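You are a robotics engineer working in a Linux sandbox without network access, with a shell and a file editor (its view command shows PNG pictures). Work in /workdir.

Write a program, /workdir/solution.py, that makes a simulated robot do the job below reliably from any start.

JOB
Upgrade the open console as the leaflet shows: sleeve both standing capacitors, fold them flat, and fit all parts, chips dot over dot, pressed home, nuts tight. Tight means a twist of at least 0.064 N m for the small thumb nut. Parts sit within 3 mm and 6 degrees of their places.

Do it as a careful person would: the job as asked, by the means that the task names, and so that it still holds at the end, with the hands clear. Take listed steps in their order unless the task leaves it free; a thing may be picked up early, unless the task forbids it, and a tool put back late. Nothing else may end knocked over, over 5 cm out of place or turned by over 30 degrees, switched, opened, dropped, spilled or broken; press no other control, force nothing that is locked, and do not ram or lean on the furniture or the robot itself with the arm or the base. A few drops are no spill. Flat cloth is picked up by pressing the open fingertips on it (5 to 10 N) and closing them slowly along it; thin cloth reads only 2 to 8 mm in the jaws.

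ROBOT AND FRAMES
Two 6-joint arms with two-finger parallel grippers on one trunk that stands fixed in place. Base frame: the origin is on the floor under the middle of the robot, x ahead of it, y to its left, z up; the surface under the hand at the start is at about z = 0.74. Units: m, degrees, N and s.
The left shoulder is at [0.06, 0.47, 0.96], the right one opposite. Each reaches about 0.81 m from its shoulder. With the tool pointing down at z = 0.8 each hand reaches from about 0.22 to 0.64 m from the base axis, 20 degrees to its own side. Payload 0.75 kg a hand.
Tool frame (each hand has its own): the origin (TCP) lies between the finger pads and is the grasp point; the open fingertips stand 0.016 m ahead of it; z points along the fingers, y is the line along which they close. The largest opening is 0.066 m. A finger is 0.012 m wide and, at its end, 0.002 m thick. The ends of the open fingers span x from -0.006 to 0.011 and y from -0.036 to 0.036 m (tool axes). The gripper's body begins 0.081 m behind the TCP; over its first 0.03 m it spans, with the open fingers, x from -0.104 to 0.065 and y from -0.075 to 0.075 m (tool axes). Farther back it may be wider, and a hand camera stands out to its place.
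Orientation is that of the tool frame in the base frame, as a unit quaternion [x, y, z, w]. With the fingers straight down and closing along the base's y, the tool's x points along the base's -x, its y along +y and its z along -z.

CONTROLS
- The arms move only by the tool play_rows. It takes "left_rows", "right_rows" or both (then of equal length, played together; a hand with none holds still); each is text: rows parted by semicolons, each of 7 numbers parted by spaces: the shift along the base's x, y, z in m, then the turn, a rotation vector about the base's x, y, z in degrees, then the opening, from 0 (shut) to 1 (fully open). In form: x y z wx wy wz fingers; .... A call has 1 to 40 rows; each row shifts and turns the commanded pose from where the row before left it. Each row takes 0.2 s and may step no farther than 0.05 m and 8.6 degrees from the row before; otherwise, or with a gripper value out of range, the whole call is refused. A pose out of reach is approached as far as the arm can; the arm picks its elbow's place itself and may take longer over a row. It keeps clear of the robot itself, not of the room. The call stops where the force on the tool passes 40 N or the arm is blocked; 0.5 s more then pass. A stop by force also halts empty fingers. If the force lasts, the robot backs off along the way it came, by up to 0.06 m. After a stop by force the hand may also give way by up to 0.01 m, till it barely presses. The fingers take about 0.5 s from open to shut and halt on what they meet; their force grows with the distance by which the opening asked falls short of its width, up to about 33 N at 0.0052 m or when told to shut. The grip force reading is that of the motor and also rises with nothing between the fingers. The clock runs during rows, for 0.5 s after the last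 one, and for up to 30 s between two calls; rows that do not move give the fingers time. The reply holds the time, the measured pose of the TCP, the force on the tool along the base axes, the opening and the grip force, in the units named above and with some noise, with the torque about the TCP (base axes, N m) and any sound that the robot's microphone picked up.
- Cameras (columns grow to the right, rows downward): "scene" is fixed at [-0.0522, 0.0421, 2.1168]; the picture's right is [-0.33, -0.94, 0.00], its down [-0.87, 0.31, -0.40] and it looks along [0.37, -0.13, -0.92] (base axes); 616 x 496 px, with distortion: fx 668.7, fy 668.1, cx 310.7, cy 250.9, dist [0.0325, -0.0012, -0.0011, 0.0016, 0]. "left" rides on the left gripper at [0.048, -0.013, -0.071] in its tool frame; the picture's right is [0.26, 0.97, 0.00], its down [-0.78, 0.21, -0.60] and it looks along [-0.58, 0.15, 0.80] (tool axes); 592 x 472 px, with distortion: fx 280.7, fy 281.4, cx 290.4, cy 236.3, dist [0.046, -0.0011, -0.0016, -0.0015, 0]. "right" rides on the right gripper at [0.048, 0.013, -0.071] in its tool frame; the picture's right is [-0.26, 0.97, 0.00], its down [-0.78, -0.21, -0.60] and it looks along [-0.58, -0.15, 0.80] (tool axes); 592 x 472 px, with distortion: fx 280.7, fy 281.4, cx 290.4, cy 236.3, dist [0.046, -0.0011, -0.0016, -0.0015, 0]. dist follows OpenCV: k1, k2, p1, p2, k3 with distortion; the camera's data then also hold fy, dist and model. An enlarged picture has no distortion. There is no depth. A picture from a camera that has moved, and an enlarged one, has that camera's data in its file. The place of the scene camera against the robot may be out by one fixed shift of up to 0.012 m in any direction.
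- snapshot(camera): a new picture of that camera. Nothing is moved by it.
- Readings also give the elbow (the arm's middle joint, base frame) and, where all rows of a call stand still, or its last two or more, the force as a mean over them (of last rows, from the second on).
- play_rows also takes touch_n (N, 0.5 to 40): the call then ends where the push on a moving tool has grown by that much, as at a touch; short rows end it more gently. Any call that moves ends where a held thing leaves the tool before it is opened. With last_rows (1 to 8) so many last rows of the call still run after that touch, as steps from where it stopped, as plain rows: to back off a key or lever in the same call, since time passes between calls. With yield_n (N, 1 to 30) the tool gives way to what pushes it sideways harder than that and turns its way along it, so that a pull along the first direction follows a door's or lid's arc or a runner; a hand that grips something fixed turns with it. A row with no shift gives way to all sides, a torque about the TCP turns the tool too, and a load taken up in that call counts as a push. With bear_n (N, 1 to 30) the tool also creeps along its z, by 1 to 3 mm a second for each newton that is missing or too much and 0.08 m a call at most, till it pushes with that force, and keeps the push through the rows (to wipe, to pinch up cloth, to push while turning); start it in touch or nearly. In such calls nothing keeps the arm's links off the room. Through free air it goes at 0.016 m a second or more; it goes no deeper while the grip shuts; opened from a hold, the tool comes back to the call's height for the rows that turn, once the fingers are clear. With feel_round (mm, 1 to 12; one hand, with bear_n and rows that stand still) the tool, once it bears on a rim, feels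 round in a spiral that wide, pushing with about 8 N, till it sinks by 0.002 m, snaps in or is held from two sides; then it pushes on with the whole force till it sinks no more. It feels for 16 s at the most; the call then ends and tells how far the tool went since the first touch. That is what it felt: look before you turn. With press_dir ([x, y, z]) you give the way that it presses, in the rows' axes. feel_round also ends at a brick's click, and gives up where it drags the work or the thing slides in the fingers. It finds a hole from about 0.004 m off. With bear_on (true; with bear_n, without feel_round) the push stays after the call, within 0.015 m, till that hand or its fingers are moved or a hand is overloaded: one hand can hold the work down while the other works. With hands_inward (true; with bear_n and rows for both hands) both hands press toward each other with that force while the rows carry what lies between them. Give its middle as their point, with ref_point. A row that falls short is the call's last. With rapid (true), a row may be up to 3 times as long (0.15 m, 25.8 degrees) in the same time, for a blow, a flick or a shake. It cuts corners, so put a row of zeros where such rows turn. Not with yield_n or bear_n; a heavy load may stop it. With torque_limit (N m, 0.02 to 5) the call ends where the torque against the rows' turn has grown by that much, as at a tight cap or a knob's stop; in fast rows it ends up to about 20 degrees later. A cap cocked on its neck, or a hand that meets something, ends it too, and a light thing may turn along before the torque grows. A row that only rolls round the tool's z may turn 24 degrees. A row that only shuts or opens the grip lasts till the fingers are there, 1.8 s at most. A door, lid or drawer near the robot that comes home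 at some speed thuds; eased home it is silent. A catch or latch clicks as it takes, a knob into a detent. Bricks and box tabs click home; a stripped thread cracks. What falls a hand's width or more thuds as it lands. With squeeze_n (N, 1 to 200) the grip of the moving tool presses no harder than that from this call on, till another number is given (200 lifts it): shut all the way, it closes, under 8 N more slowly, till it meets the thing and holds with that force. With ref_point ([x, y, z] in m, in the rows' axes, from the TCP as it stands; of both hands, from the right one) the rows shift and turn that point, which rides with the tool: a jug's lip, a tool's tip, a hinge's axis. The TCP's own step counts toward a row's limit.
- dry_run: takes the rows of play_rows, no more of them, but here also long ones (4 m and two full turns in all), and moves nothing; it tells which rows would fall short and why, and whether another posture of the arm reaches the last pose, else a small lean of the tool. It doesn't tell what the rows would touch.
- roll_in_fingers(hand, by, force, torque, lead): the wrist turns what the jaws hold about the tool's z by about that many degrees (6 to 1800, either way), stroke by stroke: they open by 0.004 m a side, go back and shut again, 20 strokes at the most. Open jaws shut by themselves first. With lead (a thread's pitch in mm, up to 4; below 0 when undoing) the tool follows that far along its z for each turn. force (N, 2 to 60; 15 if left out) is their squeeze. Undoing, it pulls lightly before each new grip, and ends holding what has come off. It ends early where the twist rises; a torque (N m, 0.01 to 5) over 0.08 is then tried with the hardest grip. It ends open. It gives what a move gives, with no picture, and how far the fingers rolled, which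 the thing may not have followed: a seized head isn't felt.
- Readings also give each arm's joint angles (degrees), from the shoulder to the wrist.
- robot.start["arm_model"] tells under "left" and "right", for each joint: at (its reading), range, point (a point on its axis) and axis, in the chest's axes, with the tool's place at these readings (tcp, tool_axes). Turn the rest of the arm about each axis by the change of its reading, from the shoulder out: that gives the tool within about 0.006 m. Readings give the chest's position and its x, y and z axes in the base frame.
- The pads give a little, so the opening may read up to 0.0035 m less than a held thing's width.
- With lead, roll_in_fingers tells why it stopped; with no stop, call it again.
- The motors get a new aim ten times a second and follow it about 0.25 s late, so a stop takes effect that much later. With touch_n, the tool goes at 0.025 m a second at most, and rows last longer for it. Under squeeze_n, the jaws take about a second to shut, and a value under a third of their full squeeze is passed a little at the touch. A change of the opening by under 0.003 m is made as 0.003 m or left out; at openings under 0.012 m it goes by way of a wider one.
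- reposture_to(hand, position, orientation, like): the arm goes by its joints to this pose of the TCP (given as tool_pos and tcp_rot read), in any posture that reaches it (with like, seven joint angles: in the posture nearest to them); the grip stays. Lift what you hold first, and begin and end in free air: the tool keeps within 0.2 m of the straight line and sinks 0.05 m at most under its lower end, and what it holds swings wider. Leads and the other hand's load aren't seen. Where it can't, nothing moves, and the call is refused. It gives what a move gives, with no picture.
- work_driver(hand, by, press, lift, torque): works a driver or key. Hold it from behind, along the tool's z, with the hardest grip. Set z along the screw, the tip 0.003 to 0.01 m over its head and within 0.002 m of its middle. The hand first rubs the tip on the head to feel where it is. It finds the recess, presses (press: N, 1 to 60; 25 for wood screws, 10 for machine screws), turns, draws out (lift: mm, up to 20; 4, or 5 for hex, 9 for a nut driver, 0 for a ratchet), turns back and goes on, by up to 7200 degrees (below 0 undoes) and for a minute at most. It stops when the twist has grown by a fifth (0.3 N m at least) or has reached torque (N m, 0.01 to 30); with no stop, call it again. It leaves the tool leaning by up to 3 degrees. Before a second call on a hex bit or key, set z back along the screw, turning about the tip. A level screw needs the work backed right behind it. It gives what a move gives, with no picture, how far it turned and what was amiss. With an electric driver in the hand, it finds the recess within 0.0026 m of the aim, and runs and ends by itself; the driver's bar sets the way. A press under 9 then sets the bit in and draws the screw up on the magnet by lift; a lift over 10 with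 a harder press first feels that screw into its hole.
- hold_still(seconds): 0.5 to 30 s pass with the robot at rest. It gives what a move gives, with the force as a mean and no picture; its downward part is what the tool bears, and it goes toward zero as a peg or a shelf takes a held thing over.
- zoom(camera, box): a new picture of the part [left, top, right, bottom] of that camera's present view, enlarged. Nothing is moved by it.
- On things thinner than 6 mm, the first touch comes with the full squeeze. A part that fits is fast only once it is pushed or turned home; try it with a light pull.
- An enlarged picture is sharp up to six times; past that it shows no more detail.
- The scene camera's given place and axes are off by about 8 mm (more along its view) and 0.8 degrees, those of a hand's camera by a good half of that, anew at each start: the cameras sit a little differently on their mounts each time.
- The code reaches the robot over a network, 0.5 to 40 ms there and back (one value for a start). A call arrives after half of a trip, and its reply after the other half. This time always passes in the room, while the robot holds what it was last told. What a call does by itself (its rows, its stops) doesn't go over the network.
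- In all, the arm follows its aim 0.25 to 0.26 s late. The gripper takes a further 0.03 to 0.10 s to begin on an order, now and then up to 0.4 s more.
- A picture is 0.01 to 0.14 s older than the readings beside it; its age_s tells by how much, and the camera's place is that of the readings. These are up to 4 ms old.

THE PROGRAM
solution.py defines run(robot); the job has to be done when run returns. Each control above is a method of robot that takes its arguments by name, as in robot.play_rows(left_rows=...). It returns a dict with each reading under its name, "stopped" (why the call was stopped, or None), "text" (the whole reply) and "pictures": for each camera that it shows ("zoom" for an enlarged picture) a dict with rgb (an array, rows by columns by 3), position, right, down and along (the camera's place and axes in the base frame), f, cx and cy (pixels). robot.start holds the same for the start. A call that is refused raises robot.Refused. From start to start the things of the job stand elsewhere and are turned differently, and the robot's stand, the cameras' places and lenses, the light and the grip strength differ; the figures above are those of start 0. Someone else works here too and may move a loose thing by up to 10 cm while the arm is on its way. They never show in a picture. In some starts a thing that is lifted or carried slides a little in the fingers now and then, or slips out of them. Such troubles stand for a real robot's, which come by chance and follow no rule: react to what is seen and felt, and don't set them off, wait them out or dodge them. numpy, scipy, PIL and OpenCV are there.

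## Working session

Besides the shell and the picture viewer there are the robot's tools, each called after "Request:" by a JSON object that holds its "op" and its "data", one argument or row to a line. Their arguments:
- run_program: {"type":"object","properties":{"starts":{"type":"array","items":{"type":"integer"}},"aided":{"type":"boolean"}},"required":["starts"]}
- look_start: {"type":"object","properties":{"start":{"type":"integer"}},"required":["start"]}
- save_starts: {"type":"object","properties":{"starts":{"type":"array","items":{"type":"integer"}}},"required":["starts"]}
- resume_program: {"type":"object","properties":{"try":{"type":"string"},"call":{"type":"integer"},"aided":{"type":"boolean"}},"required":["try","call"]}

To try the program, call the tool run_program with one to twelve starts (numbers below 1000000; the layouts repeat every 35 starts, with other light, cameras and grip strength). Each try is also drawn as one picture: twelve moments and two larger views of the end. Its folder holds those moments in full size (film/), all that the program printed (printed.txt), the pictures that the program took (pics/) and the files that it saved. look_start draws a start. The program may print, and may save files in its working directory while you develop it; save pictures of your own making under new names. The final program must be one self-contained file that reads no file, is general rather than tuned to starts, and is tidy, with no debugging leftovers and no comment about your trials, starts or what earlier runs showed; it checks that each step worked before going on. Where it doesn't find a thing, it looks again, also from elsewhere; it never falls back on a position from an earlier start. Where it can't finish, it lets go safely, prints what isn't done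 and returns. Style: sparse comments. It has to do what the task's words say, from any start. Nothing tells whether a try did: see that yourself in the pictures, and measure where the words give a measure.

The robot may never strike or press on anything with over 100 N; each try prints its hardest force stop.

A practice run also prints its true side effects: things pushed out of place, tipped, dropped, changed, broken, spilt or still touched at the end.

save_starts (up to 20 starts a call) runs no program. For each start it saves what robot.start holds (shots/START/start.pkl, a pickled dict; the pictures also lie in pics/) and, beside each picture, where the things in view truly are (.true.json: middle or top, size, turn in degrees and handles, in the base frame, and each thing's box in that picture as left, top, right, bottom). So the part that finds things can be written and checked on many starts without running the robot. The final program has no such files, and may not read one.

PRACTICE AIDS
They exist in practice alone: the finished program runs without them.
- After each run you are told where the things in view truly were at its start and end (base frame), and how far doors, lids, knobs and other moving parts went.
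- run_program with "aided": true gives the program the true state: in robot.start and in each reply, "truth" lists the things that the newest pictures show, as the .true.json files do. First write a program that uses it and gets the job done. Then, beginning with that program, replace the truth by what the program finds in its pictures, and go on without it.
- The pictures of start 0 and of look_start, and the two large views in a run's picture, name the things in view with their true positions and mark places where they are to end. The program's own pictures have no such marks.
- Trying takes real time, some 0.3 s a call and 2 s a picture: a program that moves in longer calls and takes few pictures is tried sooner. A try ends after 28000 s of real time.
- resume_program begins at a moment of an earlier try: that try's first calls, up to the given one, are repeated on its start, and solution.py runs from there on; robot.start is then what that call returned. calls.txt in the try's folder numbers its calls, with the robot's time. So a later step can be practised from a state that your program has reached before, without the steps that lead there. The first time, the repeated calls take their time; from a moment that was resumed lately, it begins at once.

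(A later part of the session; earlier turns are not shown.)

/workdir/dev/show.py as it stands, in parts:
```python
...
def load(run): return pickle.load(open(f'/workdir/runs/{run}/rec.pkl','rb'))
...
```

```bash
cd /workdir; cat src/g_sight.py src/g_paint.py
```

```text
from g_paint import *


# ---------------------------------------------------------------- looking for parts

class Eyes(Bench):
    """Keeps clues to where parts lie, and shares the missing kinds out among them."""

    def __init__(self, robot):
        super().__init__(robot)
        self.clues, self.phantoms, self.rounds, self.pending = [], [], 0, [[]]

    def free_arms(self):
        return [arm for arm in self.arms if not arm.load]

    def clear_for(self, arm):
        for other in self.arms:
            if other is not arm and effort(other.q, parking(other)) > 12 * DEG:
                self.park(other)

    def look_down(self, point, distance, size, arms=None, whim=0.0):
        """A picture of a point from as nearly overhead as can be; whim is how far off that it may be by chance."""
        land, best = self.terrain(), (np.inf, None, None)
        wish = unit(np.r_[np.tan(whim) * unit(self.random.normal(size=2)), -1])
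        for farther in (0, 40, 90):
            for arm in arms or self.free_arms():
                q, rays = viewpoints(arm, point, distance + farther, land)
                cost = angle(rays, wish) + 0.1 * effort(q, arm.goal) + 0.1 * (effort(arm.q, parking(arm)) < 12 * DEG)
                if len(q) and cost.min() < best[0]:
                    best = cost.min(), arm, q[np.argmin(cost)]
            if best[0] < 50 * DEG:
                break
        _, arm, q = best
        if arm is None:
            return None
        with contextlib.suppress(NoWay):
            self.clear_for(arm)
            arm.opening = JAWS
            travel(arm, q, land)
            return arm.look_at(point, size)

    def find_tray(self):
        """Finds the tray from a picture of each end."""
        guess, views = shift(*(self.console[:2, 3] - [20, 0]), FLOOR), []
        for attempt in range(3):
            for arm, side in zip(self.arms, (-1, 1)):
                view = self.look_down(apply(guess, [0, 220 * side, 0]), 380, 480, [arm], 0.2 * attempt)
                views += [view] * (view is not None)
            starts = [shift(x, y, 0) @ guess for x in (-40, 0, 40) for y in (-40, 0, 40)]
            score, self.tray = best_in_views(TRAY, views[-2:], starts)
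            if score > 0.4:
                self.mat = self.tray
                return
        raise Trouble('the tray was not found')

    def wanted(self):
        kinds = [kind for kind, _ in STEPS]
        for part in {*self.fitted, *[arm.load for arm in self.arms if arm.load]}:
            kinds.remove(part.kind)
        return kinds

    def kinds(self):
        return [kind for kind in KINDS if kind in self.wanted()]

    def on_console(self, point):
        return bool(np.all(np.abs(apply(inv(self.console), point)[:2]) < [131, 86]))

    def ground(self, point):
        return np.r_[point[:2], FLOOR + PCB * self.on_console(point)]

    def sort_clues(self):
        self.loose = share_out(self.clues, self.wanted())
        self.clutter = [c for c in self.clues if c.likeness > 0.5 and all(overlap(c, p) < 0.2 for p in self.loose)]

    def forget(self, part):
        self.clues = [c for c in self.clues if overlap(c, part) < 0.2]
        self.sort_clues()

    def take_in(self, view, point, radius, expected=None, thorough=True):
        found = Sight(self, view, point, thorough).parts(self.kinds(), point, radius, self.terrain(bare=True), expected)
        for clue in found:
            clue.studied = expected.studied + 1 if expected else 0
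            bars = [0.7 if p.kind is clue.kind else 0.4 for p in self.phantoms if overlap(clue, p) > 0.5]
            if self.on_console(clue.middle):
                bars += [0.4, 110 / clue.area * (clue.kind in CHIPS)]
            if clue.likeness > max([0.2 * min(clue.studied, 1), *bars]):
                self.clues.append(clue)
        self.sort_clues()
        spy.show(view, 'look', *[(p.kind.sketch, p.pose) for p in self.loose if p in found]); spy.state('look', point=point, radius=radius, tray=self.tray, mat=self.mat, leaflet=self.leaflet, console=self.console, seen=view.n)  #dev

    def scan(self, points, distance, radius, whim=0.0, until=None):
        """Takes point after point off the list and looks round it, till there is a fair clue to the given kind."""
        while points:
            point = self.ground(points.pop(0))
            view = self.look_down(point, distance, 2 * radius + 80, whim=whim)
            if view is not None:
                before = list(self.loose)
                self.take_in(view, point, radius)
                if any(p.kind is until and p.likeness > 0.35 and p not in before for p in self.loose):
                    return True
        return False

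    def grid(self, xs, ys):
        return [apply(self.mat, [x, y, 0]) for row, y in enumerate(ys) for x in xs[::1 - 2 * (row % 2)]]

    def strips(self):
        """Points on the dark mat before and behind the tray."""
        return self.grid((-168,), np.arange(-210, 211, 70)) + self.grid((168,), np.arange(210, -211, -70))

    def survey(self):
        self.find_tray()
        views = [(point, self.look_down(point, 300, 245, [self.arms[int(point[1] > -10)]]))
                 for point in self.grid((-130, 0, 130), (375, 250, 125, 0, -125, -250, -375))]
        views = [(point, view) for point, view in views if view is not None]
        ends = [min(views, key=lambda v: norm(v[0] - apply(self.tray, [-150, y, 0])))[1] for y in (-220, 220)]
        self.mat, self.surveyed = mat_under(self.tray, ends), True
        self.leaflet = leaflet_on(self.mat, [view for point, view in views if point[0] > self.mat[0, 3] + 65])
        spy.log('tray', untwist(self.tray), untwist(inv(self.tray) @ self.mat), None if self.leaflet is None else untwist(inv(self.mat) @ self.leaflet))  #dev
        while views:
            point, view = views.pop()
            self.take_in(view, point, 80, thorough=False)
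        if sum(part.likeness > 0.3 for part in self.loose) < len(STEPS):
            spy.log('strips', [(p.kind.name, round(p.likeness, 2)) for p in self.loose if p.likeness <= 0.3], len(self.loose))  #dev
            self.scan(self.strips(), 180, 42)
        spy.log('survey', *[f'\n    {p.kind.name} {p.middle} up {p.pose[2, 2]:.2f} worth {p.worth:.0f} like {p.likeness:.2f} {p.dotted}' for p in self.loose + self.clutter])  #dev

    def study(self, part):
        """Replaces the clues at a part's place by what a close picture shows."""
        point, radius = self.ground(part.middle), 24
        view = self.look_down(point, 170, 120, whim=0.25 * min(part.studied, 1))
        if view is None:
            part.studied += 1
            return
        self.clues = [c for c in self.clues if c is not part and (norm((c.middle - point)[:2]) > radius - 4 or in_view(view, c) < 0.8)]
        self.take_in(view, point, radius, part)
        spy.log('study', part.kind.name, point, *[f'{p.kind.name} {p.middle} up {p.pose[2, 2]:.2f} worth {p.worth:.0f} like {p.likeness:.2f} {p.dotted};' for p in self.loose if norm(p.middle - point) < 40])  #dev

    def look_round(self, kind, point):
        """Looks for a part that has been moved or dropped near a point."""
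        spy.log('look round', kind.name, point)  #dev
        if not self.scan([point], 330, 110, until=kind):
            self.scan([point + [x, y, 0] for x, y in ((-60, -60), (60, -60), (60, 60), (-60, 60))], 260, 70, 0.15, kind)

    def recheck(self, part):
        self.study(part)
        if not any(p.kind is part.kind and p.likeness > 0.2 and norm((p.middle - part.middle)[:2]) < 30 for p in self.loose):
            self.look_round(part.kind, part.middle)

    def search(self, kind):
        """Goes on looking over the whole bench, in another way at each round."""
        if not self.pending[0]:
            board = [apply(self.console, [x, y, 0]) for x, y in ((-85, -42), (0, -42), (85, -42), (85, 42), (0, 42), (-85, 42))]
            ways = [(self.grid((-150, -30, 90, 170), np.arange(-420, 421, 120)), 250, 70), (board, 200, 52),
                    (self.strips(), 180, 42), (self.grid((-140, 0, 140), np.arange(520, -521, -130)), 300, 80)]
            self.pending = *ways[self.rounds % len(ways)], 0.1 + 0.05 * self.rounds
            self.rounds += 1
        spy.log('search', kind.name, self.rounds, len(self.pending[0]))  #dev
        self.scan(*self.pending, kind)

    def see_console(self, view, screens=(), near=None):
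        """Measures the console in a picture; tells whether that went well."""
        board = self.board()
        fit = track(board, view, self.console, 5, stiffness(4, 1), screens=screens, grain=0.5)
        if fit.score < 0.58:
            wide = track(board, view, self.console, 22, stiffness(10, 2), (-4, -2, 0, 2, 4), screens)
            fit = wide if wide.score > fit.score + 0.05 else fit
        spy.log('console', fit.score, fit.seen, untwist(inv(self.console) @ fit.pose) / [1, 1, 1, DEG, DEG, DEG])  #dev
        moved = np.inf if near is None else norm(apply(fit.pose, near) - apply(self.console, near))
        seen = fit.score > (0.38 if moved < 1.5 else 0.48)
        if seen:
            self.set_console(fit.pose, near)
        return seen

    def glimpse(self, arm, spot, size, settle=True):
        """Measures the console round a spot on it, past what the arm holds."""
        screens = [(arm.load.kind.shape, arm.tool @ arm.held)] if arm.load else []
        view = arm.look_at(apply(self.console, spot), size, settle)
        seen = self.see_console(view, screens, spot)
        spy.show(view, 'both', (self.board(), self.console), *screens)  #dev
        return seen

    def aim_at(self, arm, spot, size, settle=True):
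        if not self.glimpse(arm, spot, size, settle):
            arm.adrift = True
            raise Trouble('the console is not where it was')

    def check_console(self):
        """Finds the console again after it may have been moved."""
        for attempt in range(4):
            view = self.look_down(apply(self.console, [0, 0, PCB]), 260, 260, whim=0.2 * attempt)
            if view is not None:
                rough = track(self.board(), view, self.console, 45, stiffness(20, 3), range(-12, 13, 3))
                if rough.score > 0.45:
                    self.set_console(rough.pose)
                    return self.see_console(view)
            if attempt == 1:
                arm = self.free_arms()[0]
                self.clear_for(arm)
                self.set_console(self.find_console(arm)[1].pose)


def best_in_views(shape, views, starts):
    """The level pose of a large shape that suits all the views best, and its score."""
    prior, best = stiffness((20, 20, 1), (0.3, 0.3, 1)), (0.0, starts[0])
    for view in views:
        M = max((track(shape, view, M, 25, prior, grain=1.6) for M in starts), key=lambda f: f.score).pose
        fits = [fit_edges(shape, other, M, 10, prior) for other in views]
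        best = max(best, (np.mean([f.score for f in fits]), blend(fits[0].pose, fits[-1].pose, 0.5)), key=lambda b: b[0])
    return best[0], level(best[1], FLOOR)


def mat_under(tray, views):
    """The mat's pose: the shift from the tray's at which its edge stands out most."""
    steps, score = np.array([[x, y, 0] for x in range(-25, 26) for y in range(-25, 26)]), 0
    for view in views:
        P, _, out, tone, *_ = MAT_EDGE.edges(apply(inv(tray), view.camera[:3, 3]))
        u = [view.project(apply(tray, (P + side * out)[(tone < 0) & (P[:, 0] < -150)] + steps[:, None])) for side in (-1.2, 1.2)]
        inside, outside = (sample(view.soft(1.5), v).sum(2) + 30 for v in u)
        score += np.sum(np.clip(np.log(outside / inside), 0, 0.5) * view.free(u[0]) * view.free(u[1]), 1)
    return tray @ shift(steps[np.argmax(score)])


def colours_at(views, points):
    """The logarithms of the colours at points, as a mean over the views that show them; NaN where none does."""
    total, count = 0, 0
    for view in views:
        u = view.project(points)
        free = view.free(u)[..., None]
        total, count = total + free * np.log(sample(view.soft(1.5), u) + 10), count + free
    return total / np.where(count > 0, count, np.nan)


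def leaflet_on(mat, views):
    """The leaflet's pose, from its foot against the dark mat and from its green drawings; None if it isn't clear."""
    feet = np.array([pose(rot(EZ, turn * DEG), (x, 0, -4)) for x in range(156, 245, 2) for turn in np.arange(-14, 14.1, 0.7)])
    line = np.array([apply(foot, np.linspace(-210, 210, 84)[:, None] * EY) for foot in feet])
    before, behind = (colours_at(views, apply(mat, line + step)).mean(2) for step in ([-4, 0, 0], [2, 0, 3]))
    steps = np.nansum(np.clip(behind - before, 0, 0.6) * (line[..., 0] < 214), 1)
    foot, ys = mat @ feet[np.argmax(steps)], np.arange(-400, 401, 2.0)
    face = apply(foot @ pose(rot(EY, LEAFLET_LEAN)), np.stack(np.meshgrid([0], ys, range(24, 52, 3)), -1)[:, 0])
    red, green, blue = np.moveaxis(colours_at(views, face), 2, 0)
    greenness = np.nansum(np.clip((green - np.maximum(red, blue)) / 0.1, 0, 1) - 0.3, 1) / face.shape[1]
    middles = np.arange(-150, 151, 2.0)
    match = sum((np.abs(ys - middles[:, None] - (a + b) / 2) < (b - a) / 2) @ greenness for a, b in LEAFLET_DRAWINGS)
    spy.log('leaflet', steps.max(), match.max())  #dev
    return foot @ shift(0, middles[np.argmax(match)], -1) if steps.max() > 12 and match.max() > 15 else None
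from f_bench import *


# ---------------------------------------------------------------- telling the parts from the bench

# Colours are red over green, blue over green and brightness, all as logarithms.
PAINTS = {
    'black': [((-0.07, 0.1), (-0.1, 0.09), (0, 4.72)), ((-0.4, 0.15), (-0.2, 0.3), (0, 4.1))],
    'hole': [((-0.1, 0.4), (-0.9, 0.1), (0, 4.8))],
    'white': [((-0.1, 0.1), (-0.1, 0.14), (5.25, 9))], 'grey': [((-0.06, 0.07), (-0.08, 0.08), (4.85, 9))],
    'gold': [((0.02, 0.45), (-2, -0.33), (3.6, 9)), ((-0.05, 0.2), (-0.4, -0.12), (5.45, 9))],
    'orange': [((0.25, 0.9), (-1.2, -0.15), (4.6, 9))], 'purple': [((0.05, 0.7), (0.2, 1.1), (4.2, 9))],
    'green': [((-2, -0.25), (-0.45, -0.04), (4.2, 9))], 'yellow': [((-0.03, 0.3), (-2, -0.3), (4.8, 9))],
    'red': [((0.6, 2), (-0.3, 0.2), (4.2, 9))], 'print': [((-0.07, 0.1), (-0.1, 0.09), (0, 9))], 'any': [],
    'dot': [((-0.1, 0.15), (-0.2, 0.14), (5.15, 9))]}
# For each ground: its colour, how much darker a shadow makes it, and how well it tells the light.
GROUNDS = {'blue': ((-0.29, 0.19, 5.15), 0.55, 1), 'beige': ((0.05, -0.14, 5.3), 0.3, 0.5), 'slate': ((0, 0.02, 4.62), 0.1, 0.1),
           'pink': ((0.33, 0.1, 5.3), 0.5, 0.02), 'rim': ((0, 0.02, 4.5), 2, 0.001), 'green': ((-0.95, -0.26, 4.7), 0.5, 0.03)}
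STAT = []  #dev
EDGE_BONUS, PIN_BONUS = 4, 1.2
OUTLINE, MOTLEY = len(PAINTS) + 1, len(GROUNDS) + 1


def paint_map(shape, view, M):
    """The paints that the view shows of a shape, numbered from one, and the pixel where that map starts."""
    eye, u = apply(inv(M), view.camera[:3, 3]), view.project(apply(M, corners(shape.lo, shape.hi)))
< truncated lines 273-379 >
..., np.float32)
        clear = self.open * (ground != MOTLEY) * (cv2.morphologyEx(ground, cv2.MORPH_GRADIENT, np.pad(near, 1, 'edge')) == 0)
        self.matchers = Matcher(small, 1, 0), Matcher(small, 3, 0)
        self.rewards = np.array([clear * (6 + 3 * dim), 7 * clear]), np.array([clear * (3 + 0.5 * dim), 1.4 * clear])
        self.evidence[OUTLINE] = clear * dim * (self.matchers[0].maps[1].max(0) / 64 - 1)
        self.gains = np.zeros_like(self.evidence)
        for k, looks in enumerate(PAINTS.values()):
            far = [sum(np.square((c - c.clip(*within)) / soft) for c, within, soft in zip(colour, look, (0.09, 0.09, 0.2)))
                   for look in looks]
            like = np.exp(-np.min(far, 0, initial=20)) if looks else 0.8 - 0.3 * strange
            self.evidence[k + 1] = (strange * (1.25 * like - 0.25) + (1 - strange) * (0.88 * like - 1)) * self.open
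            self.gains[k + 1] = self.evidence[k + 1] * (1 - 0.4 * dim) - self.open * (0.25 - 0.2 * dim)
        self.gains[1 + list(PAINTS).index('dot')] *= 4

    def _closed(self, image, valid):
        """The image with dark patches of a part's size filled in."""
        window = np.ones((int(10 / self.grain) | 1,) * 2, np.uint8)
        small = cv2.morphologyEx(np.where(valid, cv2.blur(image, (3, 3)), -9)[::4, ::4], cv2.MORPH_OPEN, window[:3, :3])
        small = cv2.dilate(small, window)
        return cv2.resize(cv2.erode(np.where(small > -9, small, 9), window), image.shape[::-1], interpolation=cv2.INTER_NEAREST)

    def _spread(self, image):
        small = cv2.resize(np.float32(image), None, fx=1 / 8, fy=1 / 8, interpolation=cv2.INTER_AREA)
        return cv2.resize(cv2.GaussianBlur(small, (0, 0), 2 / self.grain), image.shape[::-1])

    def weigh(self, kind, M, reach=0):
        """How much of the picture a part explains, in square millimetres, at the best place within reach of M."""
        view, (h, w), middle = self.small, self.open.shape, apply(M, kind.middle)
        seen, corner = paint_map(kind.sketch, view, M)
        local = inv(view.camera) @ M
        P, along, out, tone, weight, _, _ = kind.sketch.edges(inv(local)[:3, 3])
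        _, u, n = project_edges(view, local, P, along, out)
        ticks = np.unique(np.round(np.linspace(-reach, reach, min(2 * reach + 1, 9)) / self.grain)).astype(np.int32)

        def at(x, y):
            x, y = np.clip(np.int32(x) + ticks[:, None], 0, w - 1), np.clip(np.int32(y) + ticks[:, None], 0, h - 1)
            return (x + w * y[:, None]).reshape(len(ticks) ** 2, -1)

        rows, columns = np.nonzero(seen)
        skip = 1 + len(rows) // 500 * (reach > 0)
        rows, columns = rows[::skip], columns[::skip]
        cells, area = at(columns + corner[0], rows + corner[1]), skip * (apply(inv(view.camera), middle)[2] / view.f) ** 2
        worth = area * self.gains.take(cells + h * w * np.int32(seen[rows, columns])).sum(1)
        inner = sample(np.pad(seen, 1), (u + n * 2 / self.grain - corner + 1)[None])[0] > 0
        marks = at(*np.round(u).T)
        matcher = self.matchers[reach > 3]
        y, x = (v // int(matcher.stride) for v in np.divmod(marks, w))
        support = matcher.maps[tone + 1, matcher.way(n), y, x] / 255
        reward, toll = (v.take(marks + h * w * np.int32(inner)) for v in self.rewards)
        worth += (support * reward - toll) @ weight * kind.sketch.step
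        k = np.argmax(worth)
        step = ticks[[k % len(ticks), k // len(ticks)]]
        worth = min(worth[k], worth[k] * odds(kind, M))
        return Part(kind, shift(view.on_level(view.project(middle) + step, middle[2]) - middle) @ M, worth,
                    area * self.open.take(cells[k]).sum() + 20)

    def judge(self, kind, fit):
        """Weighs an exact fit, also by its edges and by its dot or hole."""
        part = self.weigh(kind, fit.pose)
        mark = mark_shows(self.view, kind, fit.pose)
        part.worth = (part.worth + EDGE_BONUS * odds(kind, fit.pose) * max(fit.score - 0.5, 0) * fit.seen) * (0.6 if mark is False else 1)
        part.dotted = bool(mark)
        part.score = fit.score  #dev
        if kind in CHIPS and abs(fit.pose[2, 1]) > 0.7:
            pins = pins_seen(self.view, kind, fit.pose)
            part.worth = part.worth + PIN_BONUS * part.area * (pins - 0.5) if pins > 0.3 else 0.0
            return part
        size = kind.shape.hi - kind.shape.lo
        length = fit.pose[:3, np.argmax(size)]
        if not mark and np.abs(length @ self.rim_ways).max() > 0.985:
            # The shadow of the tray's rim goes on beyond the ends, but a part does not.
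            part.worth -= max(0, *[self.weigh(kind, shift(side * size.max() * length) @ fit.pose, 1).worth for side in (-1, 1)])
        return part

    def polish(self, kind, M, tilt=3):
        return self.judge(kind, fit_edges(kind.shape, self.view, M, 2 * self.scale, about_middle(kind, M, (3, 3, 1), (tilt, tilt, 6))))

    def trace(self, part, terrain):
        """Weighed fits of a part that is expected near a known pose."""
        kind, fits = part.kind, []
        for M in (part.pose, *settle(kind, part.pose, terrain)):
            M = track(kind.shape, self.view, M, 9, about_middle(kind, M, (3, 3, 1.5), (4, 4, 6)), range(-16, 17, 8), grain=0.5).pose
            fits += [self.polish(kind, N) for N in (M, settle(kind, M, terrain)[-1])]
        return [max(fits, key=lambda f: f.worth)]

    def guesses(self, kind, point, radius):
        """Rough poses of parts that may lie within the radius of a point."""
        grain = max(1.2, kind.radius / 14)
        n, margin = int(radius / grain), int(kind.radius / grain) + 1
        steps = np.arange(-n - margin, n + margin + 1) * grain
        grid = np.stack(np.meshgrid(point[0] + steps, point[1] - steps, [point[2] + 6]), -1)[:, :, 0]
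        u, inner = self.small.project(grid), grid[margin:-margin, margin:-margin]
        maps = functools.cache(lambda k: sample(cv2.blur(self.evidence[k], (3, 3)), u) * np.float32(self.small.free(u, 0)))
        for lie, rest in enumerate(kind.lies):
            turns, masks = zip(*stencils(kind, lie, grain))
            area = sum(mask.sum() for k, mask in masks[0].items() if k != OUTLINE)
            if sum(np.sum(maps(k) > 0.3) for k in masks[0]) < 0.12 * area:
                continue
            sums = np.array([sum(cv2.matchTemplate(maps(k), mask, cv2.TM_CCORR) for k, mask in m.items() if maps(k).any())
                             for m in masks])
            best = sums.max(0)
            for _ in range(5):
                i, j = np.unravel_index(np.argmax(best), best.shape)
                if best[i, j] < 0.08 * area:
                    break
                yield Part(kind, pose(rot(EZ, turns[np.argmax(sums[:, i, j])]), inner[i, j]) @ rest, best[i, j] * grain ** 2)
                cv2.circle(best, (int(j), int(i)), int(max(0.8 * kind.radius, 9) / grain), 0, -1)

    def combs(self, point, radius):
        """Middles and headings of rows of pins, which are all that a chip on its side shows."""
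        steps = np.arange(-radius - 14, radius + 14, 0.6)
        grid = np.stack(np.meshgrid(point[0] + steps, point[1] + steps, [point[2] + 12]), -1)[:, :, 0]
        u, image = self.small.project(grid), lightness(self.view, grid, 0.2 * self.scale)
        waves = np.fft.fft2((image - cv2.GaussianBlur(image, (0, 0), 2)) * sample(self.plain, u) * self.small.free(u, 0))
        frequency = np.stack(np.meshgrid(*[np.float32(np.fft.fftfreq(len(steps), 0.6))] * 2))
        turns, strength = np.arange(18) * 10 * DEG, []
        for turn in turns:
            along, across = np.tensordot(np.float32(rot(EZ, -turn)[:2, :2]), frequency, 1)
            strength.append(np.abs(np.fft.ifft2(waves * np.exp(-970 * (along - 1 / PITCH) ** 2 - 33 * across ** 2))))
        best = np.max(strength, 0)
        for _ in range(4):
            i, j = np.unravel_index(np.argmax(best), best.shape)
            if best[i, j] > 0.025:
                yield grid[i, j], turns[np.argmax([s[i, j] for s in strength])]
                cv2.circle(best, (int(j), int(i)), 46, 0, -1)

    def chips_on_side(self, kinds, place, heading, terrain):
        for kind, turn in itertools.product(kinds, (heading, heading + np.pi)):
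            M = settle(kind, pose(rot(EZ, turn), place) @ kind.lies[1], terrain, False)[0]
            row = apply(M, [0, 7.7, 4.5])
            M = shift(self.view.on_level(self.view.project(place), row[2]) - row) @ M
            starts = [max((self.weigh(kind, turned(kind, M, a), 7) for a in (-5, 0, 5)), key=lambda f: f.worth).pose,
                      track(kind.shape, self.view, M, 7, about_middle(kind, M, (3, 3, 1), (3, 3, 6)), (-5, 0, 5), grain=0.5).pose]
            yield max((self.polish(kind, M) for M in starts), key=lambda f: f.worth)

    def nut_at(self, middle, terrain):
        """The best of all the ways that a nut may lie at a place, since its outline hardly tells them apart."""
        matcher = Matcher(self.view, 0.4 * self.scale)
        starts = [matcher.match(NUT.shape, settle(NUT, pose(rot(EZ, turn * DEG), middle) @ lie, terrain, False)[0], 4)
                  for lie in NUT.lies for turn in range(0, 360, 360 if abs(lie[2, 2]) > 0.9 else 10)]
        fits = [fit_edges(NUT.shape, self.view, M, self.scale, about_middle(NUT, M, (3, 3, 1), (3, 3, 6)))
                for _, M in sorted(starts, key=lambda start: -start[0])[:12]]
        return max((self.judge(NUT, fit) for fit in fits), key=lambda f: f.worth)

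    def parts(self, kinds, point, radius, terrain, expected=None):
        """Weighed fits of parts within the radius of a point."""
        fits, eye = [], self.view.camera[:3, 3]
        for guess in strongest([g for kind in kinds for g in self.guesses(kind, point, radius)], 0.1, 36):
            kind = guess.kind
            for turn in (0, 180)[:2 if len(kind.likes) == 1 and kind is not JACK else 1]:
                M = settle(kind, turned(kind, guess.pose, turn), terrain, False)[0]
                middle, top = apply(M, kind.middle), apply(M, kind.outer)[:, 2].max()
                above = 0.5 * (middle[2] + top) - point[2] - 6
                fits.append(self.weigh(kind, shift((eye - middle) * [1, 1, 0] * above / (eye[2] - middle[2])) @ M, 7))
        better = []
        for fit in strongest([f for f in fits if f.likeness > -0.2], 0.0, 8):
            kind = fit.kind
            fit = max([self.weigh(kind, turned(kind, fit.pose, turn), 3) for turn in (-7, 0, 7)], key=lambda f: f.worth)
            if fit.likeness > -0.1:
                better += [self.weigh(kind, M, 2) for M in settle(kind, fit.pose, terrain)]
        fits = [self.polish(fit.kind, fit.pose) for fit in strongest([f for f in better if f.likeness > 0.02], 0.0, 5)]
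        fits += self.trace(expected, terrain) if expected else []
        if radius < 30:
            fits += [self.nut_at(f.middle, terrain) for f in share_out(fits, [NUT]) if f.likeness > 0.2]
        chips = [kind for kind in kinds if kind in CHIPS]
        for place, heading in self.combs(point, radius) if chips else ():
            if not any(f.likeness > 0.7 and norm((apply(f.pose, f.kind.skin) - place)[:, :2]).min() < 6 for f in fits):
                fits += self.chips_on_side(chips, place, heading, terrain)
        return [f for f in fits if f.likeness > 0.1 and f.worth > 30 and in_view(self.view, f) > 0.5]


def in_view(view, part):
    return view.free(view.project(apply(part.pose, part.kind.skin))).mean()


def mark_shows(view, kind, M):
    """Whether a chip's dot, or the bore of a standing nut or spacer, is where M has it; None where the view can't tell."""
    eye = apply(inv(M), view.camera[:3, 3])
    marks = [p for p in kind.shape.pieces if p.paint in ('dot', 'hole') and angle(eye, p.facing * EZ) < (62 if p.tone > 0 else 45) * DEG]
    if not marks or kind not in (*CHIPS, NUT, SPACER):
        return None
    ring = spin(2, np.arange(12) * 30 * DEG) @ EX
    u = view.project(apply(M, marks[0].middle + np.array([(0.8 if kind in CHIPS else 1.4) * ring, 3.4 * ring])))
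    if not view.free(u[0]).all():
        return None
    inside, outside = sample(view.soft(0.7), u)[..., 2 if kind in CHIPS else 0] + 10
    STAT.append((kind.name, np.sort(inside)[2] / np.median(outside), np.sort(outside)[2] / np.median(outside), np.sort(inside)[2] / np.sort(outside)[1]))  #dev
    return bool(np.sort(inside)[2] > 1.2 * np.median(outside) if kind in CHIPS else np.sort(inside)[2] < 0.85 * np.sort(outside)[1])


def lightness(view, points, blur=0.7):
    return np.log(sample(view.soft(blur), view.project(points)).sum(2) + 45)


def pins_seen(view, kind, M):
    """How well the upper row of pins of a chip on its side shows where M has it, and no farther; 1 at best."""
    count = round((kind.outer[:, 0].max() - 0.8) * 2 / PITCH) + 4
    x = (np.arange(8 * count) + 0.5 - 4 * count) * PITCH / 8
    strips = np.stack(np.meshgrid(x, 7.7 * np.sign(M[2, 1]), [1.5, 2.5, 3.5, 5, 5.8, 8.7, 9.5, 10.5]), -1)[0]
    waves = (lightness(view, apply(M, strips)) * np.exp(2j * np.pi * x / PITCH)[:, None]).reshape(count, 8, -1).mean(1)
    tips, row, behind = (np.abs(waves[2:-2, k].mean()) for k in (slice(3), slice(5), slice(5, 8)))
    if row < 0.02 or behind > tips:
        return 0.0
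    shown = np.clip(1.5 * np.real(waves[:, :5].mean(1) / waves[2:-2, :5].mean()), 0, 1)
    return shown[2:-2].mean() - 0.2 * (shown[:2].sum() + shown[-2:].sum())


def turned(kind, M, degrees):
    middle = apply(M, kind.hull[0].middle)
    return shift(middle) @ pose(rot(EZ, degrees * DEG)) @ shift(-middle) @ M


def strongest(fits, share, most):
    """Leaves out the fits that have many better ones, or a far better one, in their place."""
    worth, radius = np.array([f.worth for f in fits]), np.array([f.kind.radius for f in fits])
    middles = np.array([f.middle[:2] for f in fits])
    rivals = [worth[(norm(middles - at) < 0.5 * radius) & (worth > f.worth)] for f, at in zip(fits, middles)]
    return [f for f, better in zip(fits, rivals) if len(better) < most and f.worth > share * better.max(initial=0) - 300 * (share == 0)]


def overlap(a, b):
    """The share of the smaller of two lying parts that the other covers, seen from above."""
    A, B = (cv2.convexHull(apply(p.pose, p.kind.outer)[:, :2].astype(np.float32)) for p in (a, b))
    return cv2.intersectConvexConvex(A, B)[0] / min(cv2.contourArea(A), cv2.contourArea(B))


def share_out(fits, wanted):
    """The fits that best make up the wanted kinds, with no two in one place."""
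    places = []
    for fit in sorted(fits, key=lambda f: -f.worth):
        place = next((p for p in places if overlap(p[0], fit) > 0.35), None)
        places.append([fit]) if place is None else place.append(fit)
    table = [[next((f for f in place if f.kind is kind), None) for kind in wanted] for place in places]
    worth = np.array([[f.worth if f else 0 for f in row] for row in table]).reshape(len(places), len(wanted))
    return [table[i][j] for i, j in zip(*linear_sum_assignment(-worth)) if table[i][j]]
```

```bash
cd /workdir; sed -n 20,135p src/g_paint.py
```

```text
EDGE_BONUS, PIN_BONUS = 4, 1.2
OUTLINE, MOTLEY = len(PAINTS) + 1, len(GROUNDS) + 1


def paint_map(shape, view, M):
    """The paints that the view shows of a shape, numbered from one, and the pixel where that map starts."""
    eye, u = apply(inv(M), view.camera[:3, 3]), view.project(apply(M, corners(shape.lo, shape.hi)))
    size = np.array(view.blocked.shape[::-1])
    corner = np.clip(u.min(0), 0, size - 1).astype(int)
    canvas = np.zeros((np.clip(u.max(0) + 2, corner + 1, size).astype(int) - corner)[::-1], np.uint8)
    pieces = [p for p in shape.pieces if p.paint and (not p.flat or (eye - p.middle)[p.axis] * p.facing > 0)]
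    for p in sorted(pieces, key=lambda p: 1 if p.flat else -norm(p.middle - eye)):
        view.fill(canvas, M, p.points, list(PAINTS).index(p.paint) + 1, corner)
    return canvas, corner


@functools.cache
def stencils(kind, lie, grain):
    """For each heading, where the main paints and the outline of a lying part are, seen from above."""
    size = 2 * int(kind.radius / grain) + 3
    above = View({'rgb': np.zeros((size, size, 3)), 'f': 1e4 / grain, 'cx': size // 2, 'cy': size // 2},
                 pose(rot(EX, np.pi), 1e4 * EZ))
    out = []
    for turn in np.arange(0, 360 if kind is JACK else 180, 180 if kind.round and abs(kind.lies[lie][2, 2]) > 0.9 else 12) * DEG:
        canvas = np.zeros((size, size), np.uint8)
        seen, (x, y) = paint_map(kind.sketch, above, pose(rot(EZ, turn)) @ kind.lies[lie])
        canvas[y:y + len(seen), x:x + seen.shape[1]] = seen
        masks = {k: np.float32(canvas == k) for k in range(1, OUTLINE) if np.sum(canvas == k) > 0.025 * np.count_nonzero(canvas)}
        if 1 in masks:
            masks[OUTLINE] = np.float32(canvas > 0) - cv2.erode(np.float32(canvas > 0), cv2.getStructuringElement(cv2.MORPH_CROSS, (3, 3)))
        out.append((turn, masks))
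    return out


def settle(kind, M, terrain, lean=True):
    """Poses in which a part may come to rest near M: as it is, on what lies under its middle, or leaning."""
    poses = []
    for _ in range(2):
        middle = apply(M, kind.hull[0].middle)
        d = apply(M, kind.skin) - middle
        ground = np.minimum(terrain.height(middle + d * (1 - 1.5 / np.maximum(norm(d[:, :2]), 1.5))[:, None]), FLOOR + 45)
        if not poses:
            poses = [shift(0, 0, np.median(ground) - middle[2] - d[:, 2].min()) @ M]
            if np.ptp(ground) == 0 or not lean:
                return poses
        z, a, b = linprog([1, 0, 0], -np.c_[np.ones(len(d)), d[:, :2]], d[:, 2] - ground,
                          bounds=[(None, None), (-0.26, 0.26), (-0.26, 0.26)]).x
        M = shift(*middle[:2], z) @ pose(rot([b, -a, 0])) @ shift(-middle) @ M
    far, turn = apart(M, poses[0])
    return poses + [M] * bool(far > 1.5 or turn > 4 * DEG)


def odds(kind, M):
    """Less than one for a way of lying that is rare for the kind."""
    if kind in (SLEEVE, JACK, NUT) or M[2, 2] > 0.7:
        return 1.0
    return 1.0 if kind in (*CHIPS, SPACER) and M[2, 2] < -0.7 else 0.6


def about_middle(kind, M, mm, degrees):
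    """A prior on a part's pose from doubts along the world's axes, about its middle."""
    return carried(stiffness(mm, degrees), inv(shift(apply(M, kind.middle))) @ M)


class Sight:
    """A picture, and how much more each pixel looks like each paint than like the bare bench."""

    def __init__(self, bench, view, point, thorough=True):
        self.view, self.rim_ways = view, bench.tray[:3, :2]
        self.scale = view.f / max(apply(inv(view.camera), point)[2], 50)
        self.small = small = view.shrunk(min(2.2 / self.scale, 0.7))
        self.grain = view.f / small.f / self.scale
        ground = np.zeros(small.blocked.shape, np.uint8)
        tray, mat = (fit_edges(shape, view, M, 4 * self.scale, stiffness((3, 3, 0.1), (0.02, 0.02, 0.1)), finest=1.5).pose
                     for shape, M in ((TRAY, bench.tray), (MAT_EDGE, bench.mat)))
        layers = [(p, mat, p.paint) for p in (TABLE_TOP, MAT, *MAT_LINES)]
        layers += [(p, tray, p.paint) for p in (TRAY_FLOOR, TRAY_LABEL, *TRAY.pieces)]
        motley, board = 'motley' if thorough else None, CONSOLE.pieces[2:]
        low = [p for p in board if p.hi[2] < 25 and (p.flat or p.paint)]
        layers += [(p, bench.console, name) for p, name in zip(CONSOLE.pieces, (None, 'green'))]
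        layers += [(p, bench.console, motley) for p in low if p.paint != 'gold'] + [(p, bench.console, None) for p in board if p not in low]
        layers += [(CAPACITOR, bench.console @ bench.capacitor(k), None) for k in (0, 1)]
        layers += [(p, part.pose, motley if part.kind is CARD else None) for part in bench.fitted for p in part.kind.hull]
        for p, M, name in layers:
            small.fill(ground, M, p.points, [None, *GROUNDS, 'motley'].index(name))
        small.fill(ground, np.eye(4), np.r_[bench.behind_leaflet(0, 5), bench.behind_leaflet(260, 5)], 0)
        ground[small.blocked > 0] = 0
        self.plain = np.float32((ground > 0) & (ground != MOTLEY))
        red, green, blue = cv2.split(small.rgb.astype(np.float32) + 15)
        colour = np.log([red / green, blue / green, (red + green + blue) / 3])
        strange, dim, light, weight = np.ones(ground.shape, np.float32), np.zeros(ground.shape, np.float32), 0 * colour, 1e-9
        near = np.ones((2 * int(1.7 / self.grain) + 1,) * 2, np.uint8)
        for k, (nominal, shade, trust) in enumerate(GROUNDS.values()):
            here = ground == k + 1
            if np.count_nonzero(here) < 30:
                continue
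            pixels = colour[:, here][:, ::5]
            pixels = pixels[:, norm(pixels[:2].T - nominal[:2]) < 0.2 + 0.3 * abs(nominal[0])]
            usual = (np.median(pixels, 1) if pixels.shape[1] > 5 else np.float32(nominal))[:, None, None]
            a, b, c = off = colour - usual
            plain = here & (a * a + b * b < 0.03) & (np.abs(c) < 0.25 + shade)
            plain &= np.abs(c - self._closed(c, plain) + 0.05) < 0.1 + 0.15 * shade
            share = self._spread(plain) + 0.01
            local = np.array([self._spread(v * plain) for v in off]) / share
            a, b, c = off - local
            dim += here * (1 if k == 2 else np.clip((4.95 - usual[2] - local[2]) / 0.5, 0, 0.8) * (k < 2))
            far = (a * a + b * b) / (0.1 + 0.25 * abs(nominal[0])) ** 2 + np.maximum(np.maximum(c - 0.08, -c - shade), 0) ** 2 / 0.02
            np.minimum(strange, 1 - np.exp(-far), out=strange, where=cv2.dilate(np.uint8(here), near) > 0)
            light += trust * share * (local + (usual - np.float32(nominal)[:, None, None]))
            weight += trust * share
        colour -= light / weight
        np.minimum(strange, 0.8, out=strange, where=ground == MOTLEY)
        self.open = cv2.erode(np.uint8(ground > 0), near[:3, :3], borderValue=0).astype(np.float32)
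        self.evidence = np.zeros((OUTLINE + 1,) + ground.shape, np.float32)
        clear = self.open * (ground != MOTLEY) * (cv2.morphologyEx(ground, cv2.MORPH_GRADIENT, np.pad(near, 1, 'edge')) == 0)
        self.matchers = Matcher(small, 1, 0), Matcher(small, 3, 0)
```

```bash
cd /workdir; cat runs/015_start15/printed.txt; ls runs/015_start15 runs/015_start15/film; python3 - <<'E'
import json,glob
for f in glob.glob('shots/15/pics/*.true.json'):
    d=json.load(open(f)); print(f)
    for t in (d if isinstance(d,list) else d.get('things',d)):
        print('  ',str(t)[:200])
E
grep -n "spacer" runs/015_start15/log.txt | cut -c1-220 | head -60
```

```text
Not done: fit the spacer, fit the upgrade card, fit the thumb nut, fit the thumb nut, fit the graphics chip
runs/015_start15:
calls.txt
dbg
film
film.png
log.txt
pics
printed.txt
replies.pkl
solution.py
views.pkl

runs/015_start15/film:
00_0s.png
01_56s.png
02_126s.png
03_228s.png
04_374s.png
05_595s.png
06_907s.png
07_1133s.png
08_1408s.png
09_1738s.png
10_2254s.png
11_2738s.png
shots/15/pics/000_scene.true.json
   {'name': 'open console', 'centre': [0.475, -0.05, 0.766], 'size': [0.262, 0.172, 0.042], 'yaw': -90.0, 'tilt': 0, 'foot_top_z': [0.745, 0.787], 'box': [251, 180, 377, 267]}
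   {'name': 'shrink sleeve', 'centre': [0.559, 0.153, 0.749], 'size': [0.008, 0.008, 0.026], 'yaw': -10.0, 'tilt': 90, 'foot_top_z': [0.745, 0.753], 'box': [222, 175, 234, 184]}
   {'name': 'shrink sleeve', 'centre': [0.361, 0.222, 0.749], 'size': [0.008, 0.008, 0.026], 'yaw': -3.0, 'tilt': 90, 'foot_top_z': [0.745, 0.753], 'box': [182, 259, 187, 267]}
   {'name': 'nylon spacer', 'centre': [0.327, -0.071, 0.751], 'size': [0.011, 0.011, 0.011], 'yaw': -25.0, 'tilt': 0, 'foot_top_z': [0.745, 0.756], 'box': [315, 287, 320, 293]}
   {'name': 'heat sink', 'centre': [0.278, -0.041, 0.752], 'size': [0.026, 0.016, 0.025], 'yaw': 88.0, 'tilt': 0, 'foot_top_z': [0.74, 0.765], 'box': [294, 305, 307, 316]}
   {'name': 'cartridge guide', 'centre': [0.555, -0.26, 0.758], 'size': [0.072, 0.022, 0.026], 'yaw': -90.0, 'tilt': 0, 'foot_top_z': [0.745, 0.771], 'box': [395, 189, 429, 205]}
   {'name': 'static memory chip', 'centre': [0.317, 0.153, 0.752], 'size': [0.032, 0.016, 0.008], 'yaw': -57.0, 'tilt': 23, 'foot_top_z': [0.745, 0.758], 'box': [204, 278, 221, 290]}
   {'name': 'static memory chip', 'centre': [0.288, 0.293, 0.744], 'size': [0.032, 0.016, 0.008], 'yaw': 89.0, 'tilt': 180, 'foot_top_z': [0.74, 0.748], 'box': [139, 287, 155, 295]}
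   {'name': 'boot chip', 'centre': [0.414, 0.338, 0.744], 'size': [0.037, 0.016, 0.008], 'yaw': 161.0, 'tilt': 180, 'foot_top_z': [0.74, 0.748], 'box': [130, 225, 143, 242]}
   {'name': 'upgrade card', 'centre': [0.363, -0.264, 0.754], 'size': [0.108, 0.04, 0.016], 'yaw': -20.0, 'tilt': 3, 'foot_top_z': [0.744, 0.763], 'box': [389, 257, 422, 308]}
   {'name': 'small thumb nut', 'centre': [0.509, -0.289, 0.751], 'size': [0.013, 0.013, 0.013], 'yaw': 27.0, 'tilt': 0, 'foot_top_z': [0.745, 0.758]}
   {'name': 'small thumb nut', 'centre': [0.294, -0.381, 0.747], 'size': [0.013, 0.013, 0.013], 'yaw': 9.0, 'tilt': 0, 'foot_top_z': [0.74, 0.753], 'box': [457, 317, 465, 324]}
   {'name': 'graphics chip', 'centre': [0.274, -0.164, 0.744], 'size': [0.053, 0.016, 0.008], 'yaw': 64.0, 'tilt': 0, 'foot_top_z': [0.74, 0.748], 'box': [346, 310, 370, 328]}
   {'name': 'modulator lid', 'centre': [0.52, 0.245, 0.757], 'size': [0.031, 0.055, 0.01], 'yaw': -90.0, 'tilt': 0, 'foot_top_z': [0.752, 0.762], 'box': [175, 178, 193, 203]}
   {'name': 'jack block', 'centre': [0.476, -0.431, 0.753], 'size': [0.026, 0.054, 0.027], 'yaw': 90.0, 'tilt': 90, 'foot_top_z': [0.74, 0.767], 'box': [492, 232, 503, 245]}
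   {'name': 'standing blue capacitor', 'centre': [0.477, 0.034, 0.785], 'handles': [[0.477, 0.034, 0.791]], 'moves': 'turns', 'axis': [0.0, -1.0, 0.0], 'pivot': [0.477, 0.034, 0.773], 'now': 0.0, 'shut_o
shots/15/pics/000_right.true.json
   {'name': 'open console', 'centre': [0.475, -0.05, 0.766], 'size': [0.262, 0.172, 0.042], 'yaw': -90.0, 'tilt': 0, 'foot_top_z': [0.745, 0.787], 'box': [341, 32, 582, 232]}
   {'name': 'shrink sleeve', 'centre': [0.559, 0.153, 0.749], 'size': [0.008, 0.008, 0.026], 'yaw': -10.0, 'tilt': 90, 'foot_top_z': [0.745, 0.753]}
   {'name': 'shrink sleeve', 'centre': [0.361, 0.222, 0.749], 'size': [0.008, 0.008, 0.026], 'yaw': -3.0, 'tilt': 90, 'foot_top_z': [0.745, 0.753]}
   {'name': 'nylon spacer', 'centre': [0.327, -0.071, 0.751], 'size': [0.011, 0.011, 0.011], 'yaw': -25.0, 'tilt': 0, 'foot_top_z': [0.745, 0.756], 'box': [418, 18, 433, 33]}
   {'name': 'heat sink', 'centre': [0.278, -0.041, 0.752], 'size': [0.026, 0.016, 0.025], 'yaw': 88.0, 'tilt': 0, 'foot_top_z': [0.74, 0.765]}
   {'name': 'cartridge guide', 'centre': [0.555, -0.26, 0.758], 'size': [0.072, 0.022, 0.026], 'yaw': -90.0, 'tilt': 0, 'foot_top_z': [0.745, 0.771], 'box': [294, 228, 341, 259]}
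   {'name': 'static memory chip', 'centre': [0.317, 0.153, 0.752], 'size': [0.032, 0.016, 0.008], 'yaw': -57.0, 'tilt': 23, 'foot_top_z': [0.745, 0.758]}
   {'name': 'static memory chip', 'centre': [0.288, 0.293, 0.744], 'size': [0.032, 0.016, 0.008], 'yaw': 89.0, 'tilt': 180, 'foot_top_z': [0.74, 0.748]}
   {'name': 'boot chip', 'centre': [0.414, 0.338, 0.744], 'size': [0.037, 0.016, 0.008], 'yaw': 161.0, 'tilt': 180, 'foot_top_z': [0.74, 0.748]}
   {'name': 'upgrade card', 'centre': [0.363, -0.264, 0.754], 'size': [0.108, 0.04, 0.016], 'yaw': -20.0, 'tilt': 3, 'foot_top_z': [0.744, 0.763], 'box': [254, 73, 289, 167]}
   {'name': 'small thumb nut', 'centre': [0.509, -0.289, 0.751], 'size': [0.013, 0.013, 0.013], 'yaw': 27.0, 'tilt': 0, 'foot_top_z': [0.745, 0.758], 'box': [286, 218, 295, 229]}
   {'name': 'small thumb nut', 'centre': [0.294, -0.381, 0.747], 'size': [0.013, 0.013, 0.013], 'yaw': 9.0, 'tilt': 0, 'foot_top_z': [0.74, 0.753], 'box': [153, 90, 168, 104]}
   {'name': 'graphics chip', 'centre': [0.274, -0.164, 0.744], 'size': [0.053, 0.016, 0.008], 'yaw': 64.0, 'tilt': 0, 'foot_top_z': [0.74, 0.748], 'box': [305, -7, 356, 16]}
   {'name': 'modulator lid', 'centre': [0.52, 0.245, 0.757], 'size': [0.031, 0.055, 0.01], 'yaw': -90.0, 'tilt': 0, 'foot_top_z': [0.752, 0.762]}
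   {'name': 'jack block', 'centre': [0.476, -0.431, 0.753], 'size': [0.026, 0.054, 0.027], 'yaw': 90.0, 'tilt': 90, 'foot_top_z': [0.74, 0.767], 'box': [202, 218, 215, 242]}
   {'name': 'standing blue capacitor', 'centre': [0.477, 0.034, 0.785], 'handles': [[0.477, 0.034, 0.791]], 'moves': 'turns', 'axis': [0.0, -1.0, 0.0], 'pivot': [0.477, 0.034, 0.773], 'now': 0.0, 'shut_o
shots/15/pics/000_left.true.json
   {'name': 'open console', 'centre': [0.475, -0.05, 0.766], 'size': [0.262, 0.172, 0.042], 'yaw': -90.0, 'tilt': 0, 'foot_top_z': [0.745, 0.787], 'box': [10, 60, 310, 281]}
   {'name': 'shrink sleeve', 'centre': [0.559, 0.153, 0.749], 'size': [0.008, 0.008, 0.026], 'yaw': -10.0, 'tilt': 90, 'foot_top_z': [0.745, 0.753], 'box': [309, 277, 327, 291]}
   {'name': 'shrink sleeve', 'centre': [0.361, 0.222, 0.749], 'size': [0.008, 0.008, 0.026], 'yaw': -3.0, 'tilt': 90, 'foot_top_z': [0.745, 0.753], 'box': [435, 155, 458, 182]}
   {'name': 'nylon spacer', 'centre': [0.327, -0.071, 0.751], 'size': [0.011, 0.011, 0.011], 'yaw': -25.0, 'tilt': 0, 'foot_top_z': [0.745, 0.756], 'box': [148, 13, 169, 32]}
   {'name': 'heat sink', 'centre': [0.278, -0.041, 0.752], 'size': [0.026, 0.016, 0.025], 'yaw': 88.0, 'tilt': 0, 'foot_top_z': [0.74, 0.765]}
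   {'name': 'cartridge guide', 'centre': [0.555, -0.26, 0.758], 'size': [0.072, 0.022, 0.026], 'yaw': -90.0, 'tilt': 0, 'foot_top_z': [0.745, 0.771]}
   {'name': 'static memory chip', 'centre': [0.317, 0.153, 0.752], 'size': [0.032, 0.016, 0.008], 'yaw': -57.0, 'tilt': 23, 'foot_top_z': [0.745, 0.758], 'box': [392, 88, 432, 117]}
   {'name': 'static memory chip', 'centre': [0.288, 0.293, 0.744], 'size': [0.032, 0.016, 0.008], 'yaw': 89.0, 'tilt': 180, 'foot_top_z': [0.74, 0.748], 'box': [536, 99, 582, 129]}
   {'name': 'boot chip', 'centre': [0.414, 0.338, 0.744], 'size': [0.037, 0.016, 0.008], 'yaw': 161.0, 'tilt': 180, 'foot_top_z': [0.74, 0.748], 'box': [482, 218, 521, 246]}
   {'name': 'upgrade card', 'centre': [0.363, -0.264, 0.754], 'size': [0.108, 0.04, 0.016], 'yaw': -20.0, 'tilt': 3, 'foot_top_z': [0.744, 0.763]}
   {'name': 'small thumb nut', 'centre': [0.509, -0.289, 0.751], 'size': [0.013, 0.013, 0.013], 'yaw': 27.0, 'tilt': 0, 'foot_top_z': [0.745, 0.758]}
   {'name': 'small thumb nut', 'centre': [0.294, -0.381, 0.747], 'size': [0.013, 0.013, 0.013], 'yaw': 9.0, 'tilt': 0, 'foot_top_z': [0.74, 0.753]}
   {'name': 'graphics chip', 'centre': [0.274, -0.164, 0.744], 'size': [0.053, 0.016, 0.008], 'yaw': 64.0, 'tilt': 0, 'foot_top_z': [0.74, 0.748]}
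   {'name': 'modulator lid', 'centre': [0.52, 0.245, 0.757], 'size': [0.031, 0.055, 0.01], 'yaw': -90.0, 'tilt': 0, 'foot_top_z': [0.752, 0.762], 'box': [373, 286, 378, 297]}
   {'name': 'jack block', 'centre': [0.476, -0.431, 0.753], 'size': [0.026, 0.054, 0.027], 'yaw': 90.0, 'tilt': 90, 'foot_top_z': [0.74, 0.767]}
   {'name': 'standing blue capacitor', 'centre': [0.477, 0.034, 0.785], 'handles': [[0.477, 0.034, 0.791]], 'moves': 'turns', 'axis': [0.0, -1.0, 0.0], 'pivot': [0.477, 0.034, 0.773], 'now': 0.0, 'shut_o
36:    spacer [325.06 -71.48 750.67] up 1.00 worth 372 like 2.87 True 
319:[585 952s] plan spacer right final  0.96 0.33 0.41 0.21 tip [0.7  0.   3.09] z [-0.26  0.    0.97] y [-0. -1. -0.]
320:[589 970s] confirm spacer 0.81 [ 0.29 -0.38 -0.14  0.19  0.01  6.  ] own 260.17 2.68 [('thumb nut', 40), ('thumb nut', 58), ('thumb nut', 63)] False
321:[592 974s] refit spacer 0.71 [ 0.06  0.13 -0.32  0.19 -0.11  0.  ]
340:[615 1005s] left spacer 13.68
358:[638 1025s] left spacer -0.47
363:[646 1031s] in place spacer 0.85 [ 0.59  0.35 -0.06] 0.33 True
364:[646 1031s] STEP 5 spacer True
377:[669 1068s] search spacer 1 32
379:[767 1272s] search spacer 2 6
380:[786 1312s] search spacer 3 14
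381:[830 1400s] search spacer 4 27
382:[913 1575s] search spacer 5 32
383:[1010 1787s] TROUBLE no spacer was found
384:[1010 1787s] STEP 6 spacer False
513:[1190 2045s] search spacer 1 32
514:[1287 2220s] search spacer 2 6
515:[1306 2263s] search spacer 3 14
516:[1350 2349s] search spacer 4 27
518:[1433 2535s] search spacer 5 32
519:[1530 2731s] TROUBLE no spacer was found
520:[1530 2731s] STEP 6 spacer False
521:[1532 2738s] END ['fit the spacer', 'fit the upgrade card', 'fit the thumb nut', 'fit the thumb nut', 'fit the graphics chip'] cpu 989 s, 395 MB
```

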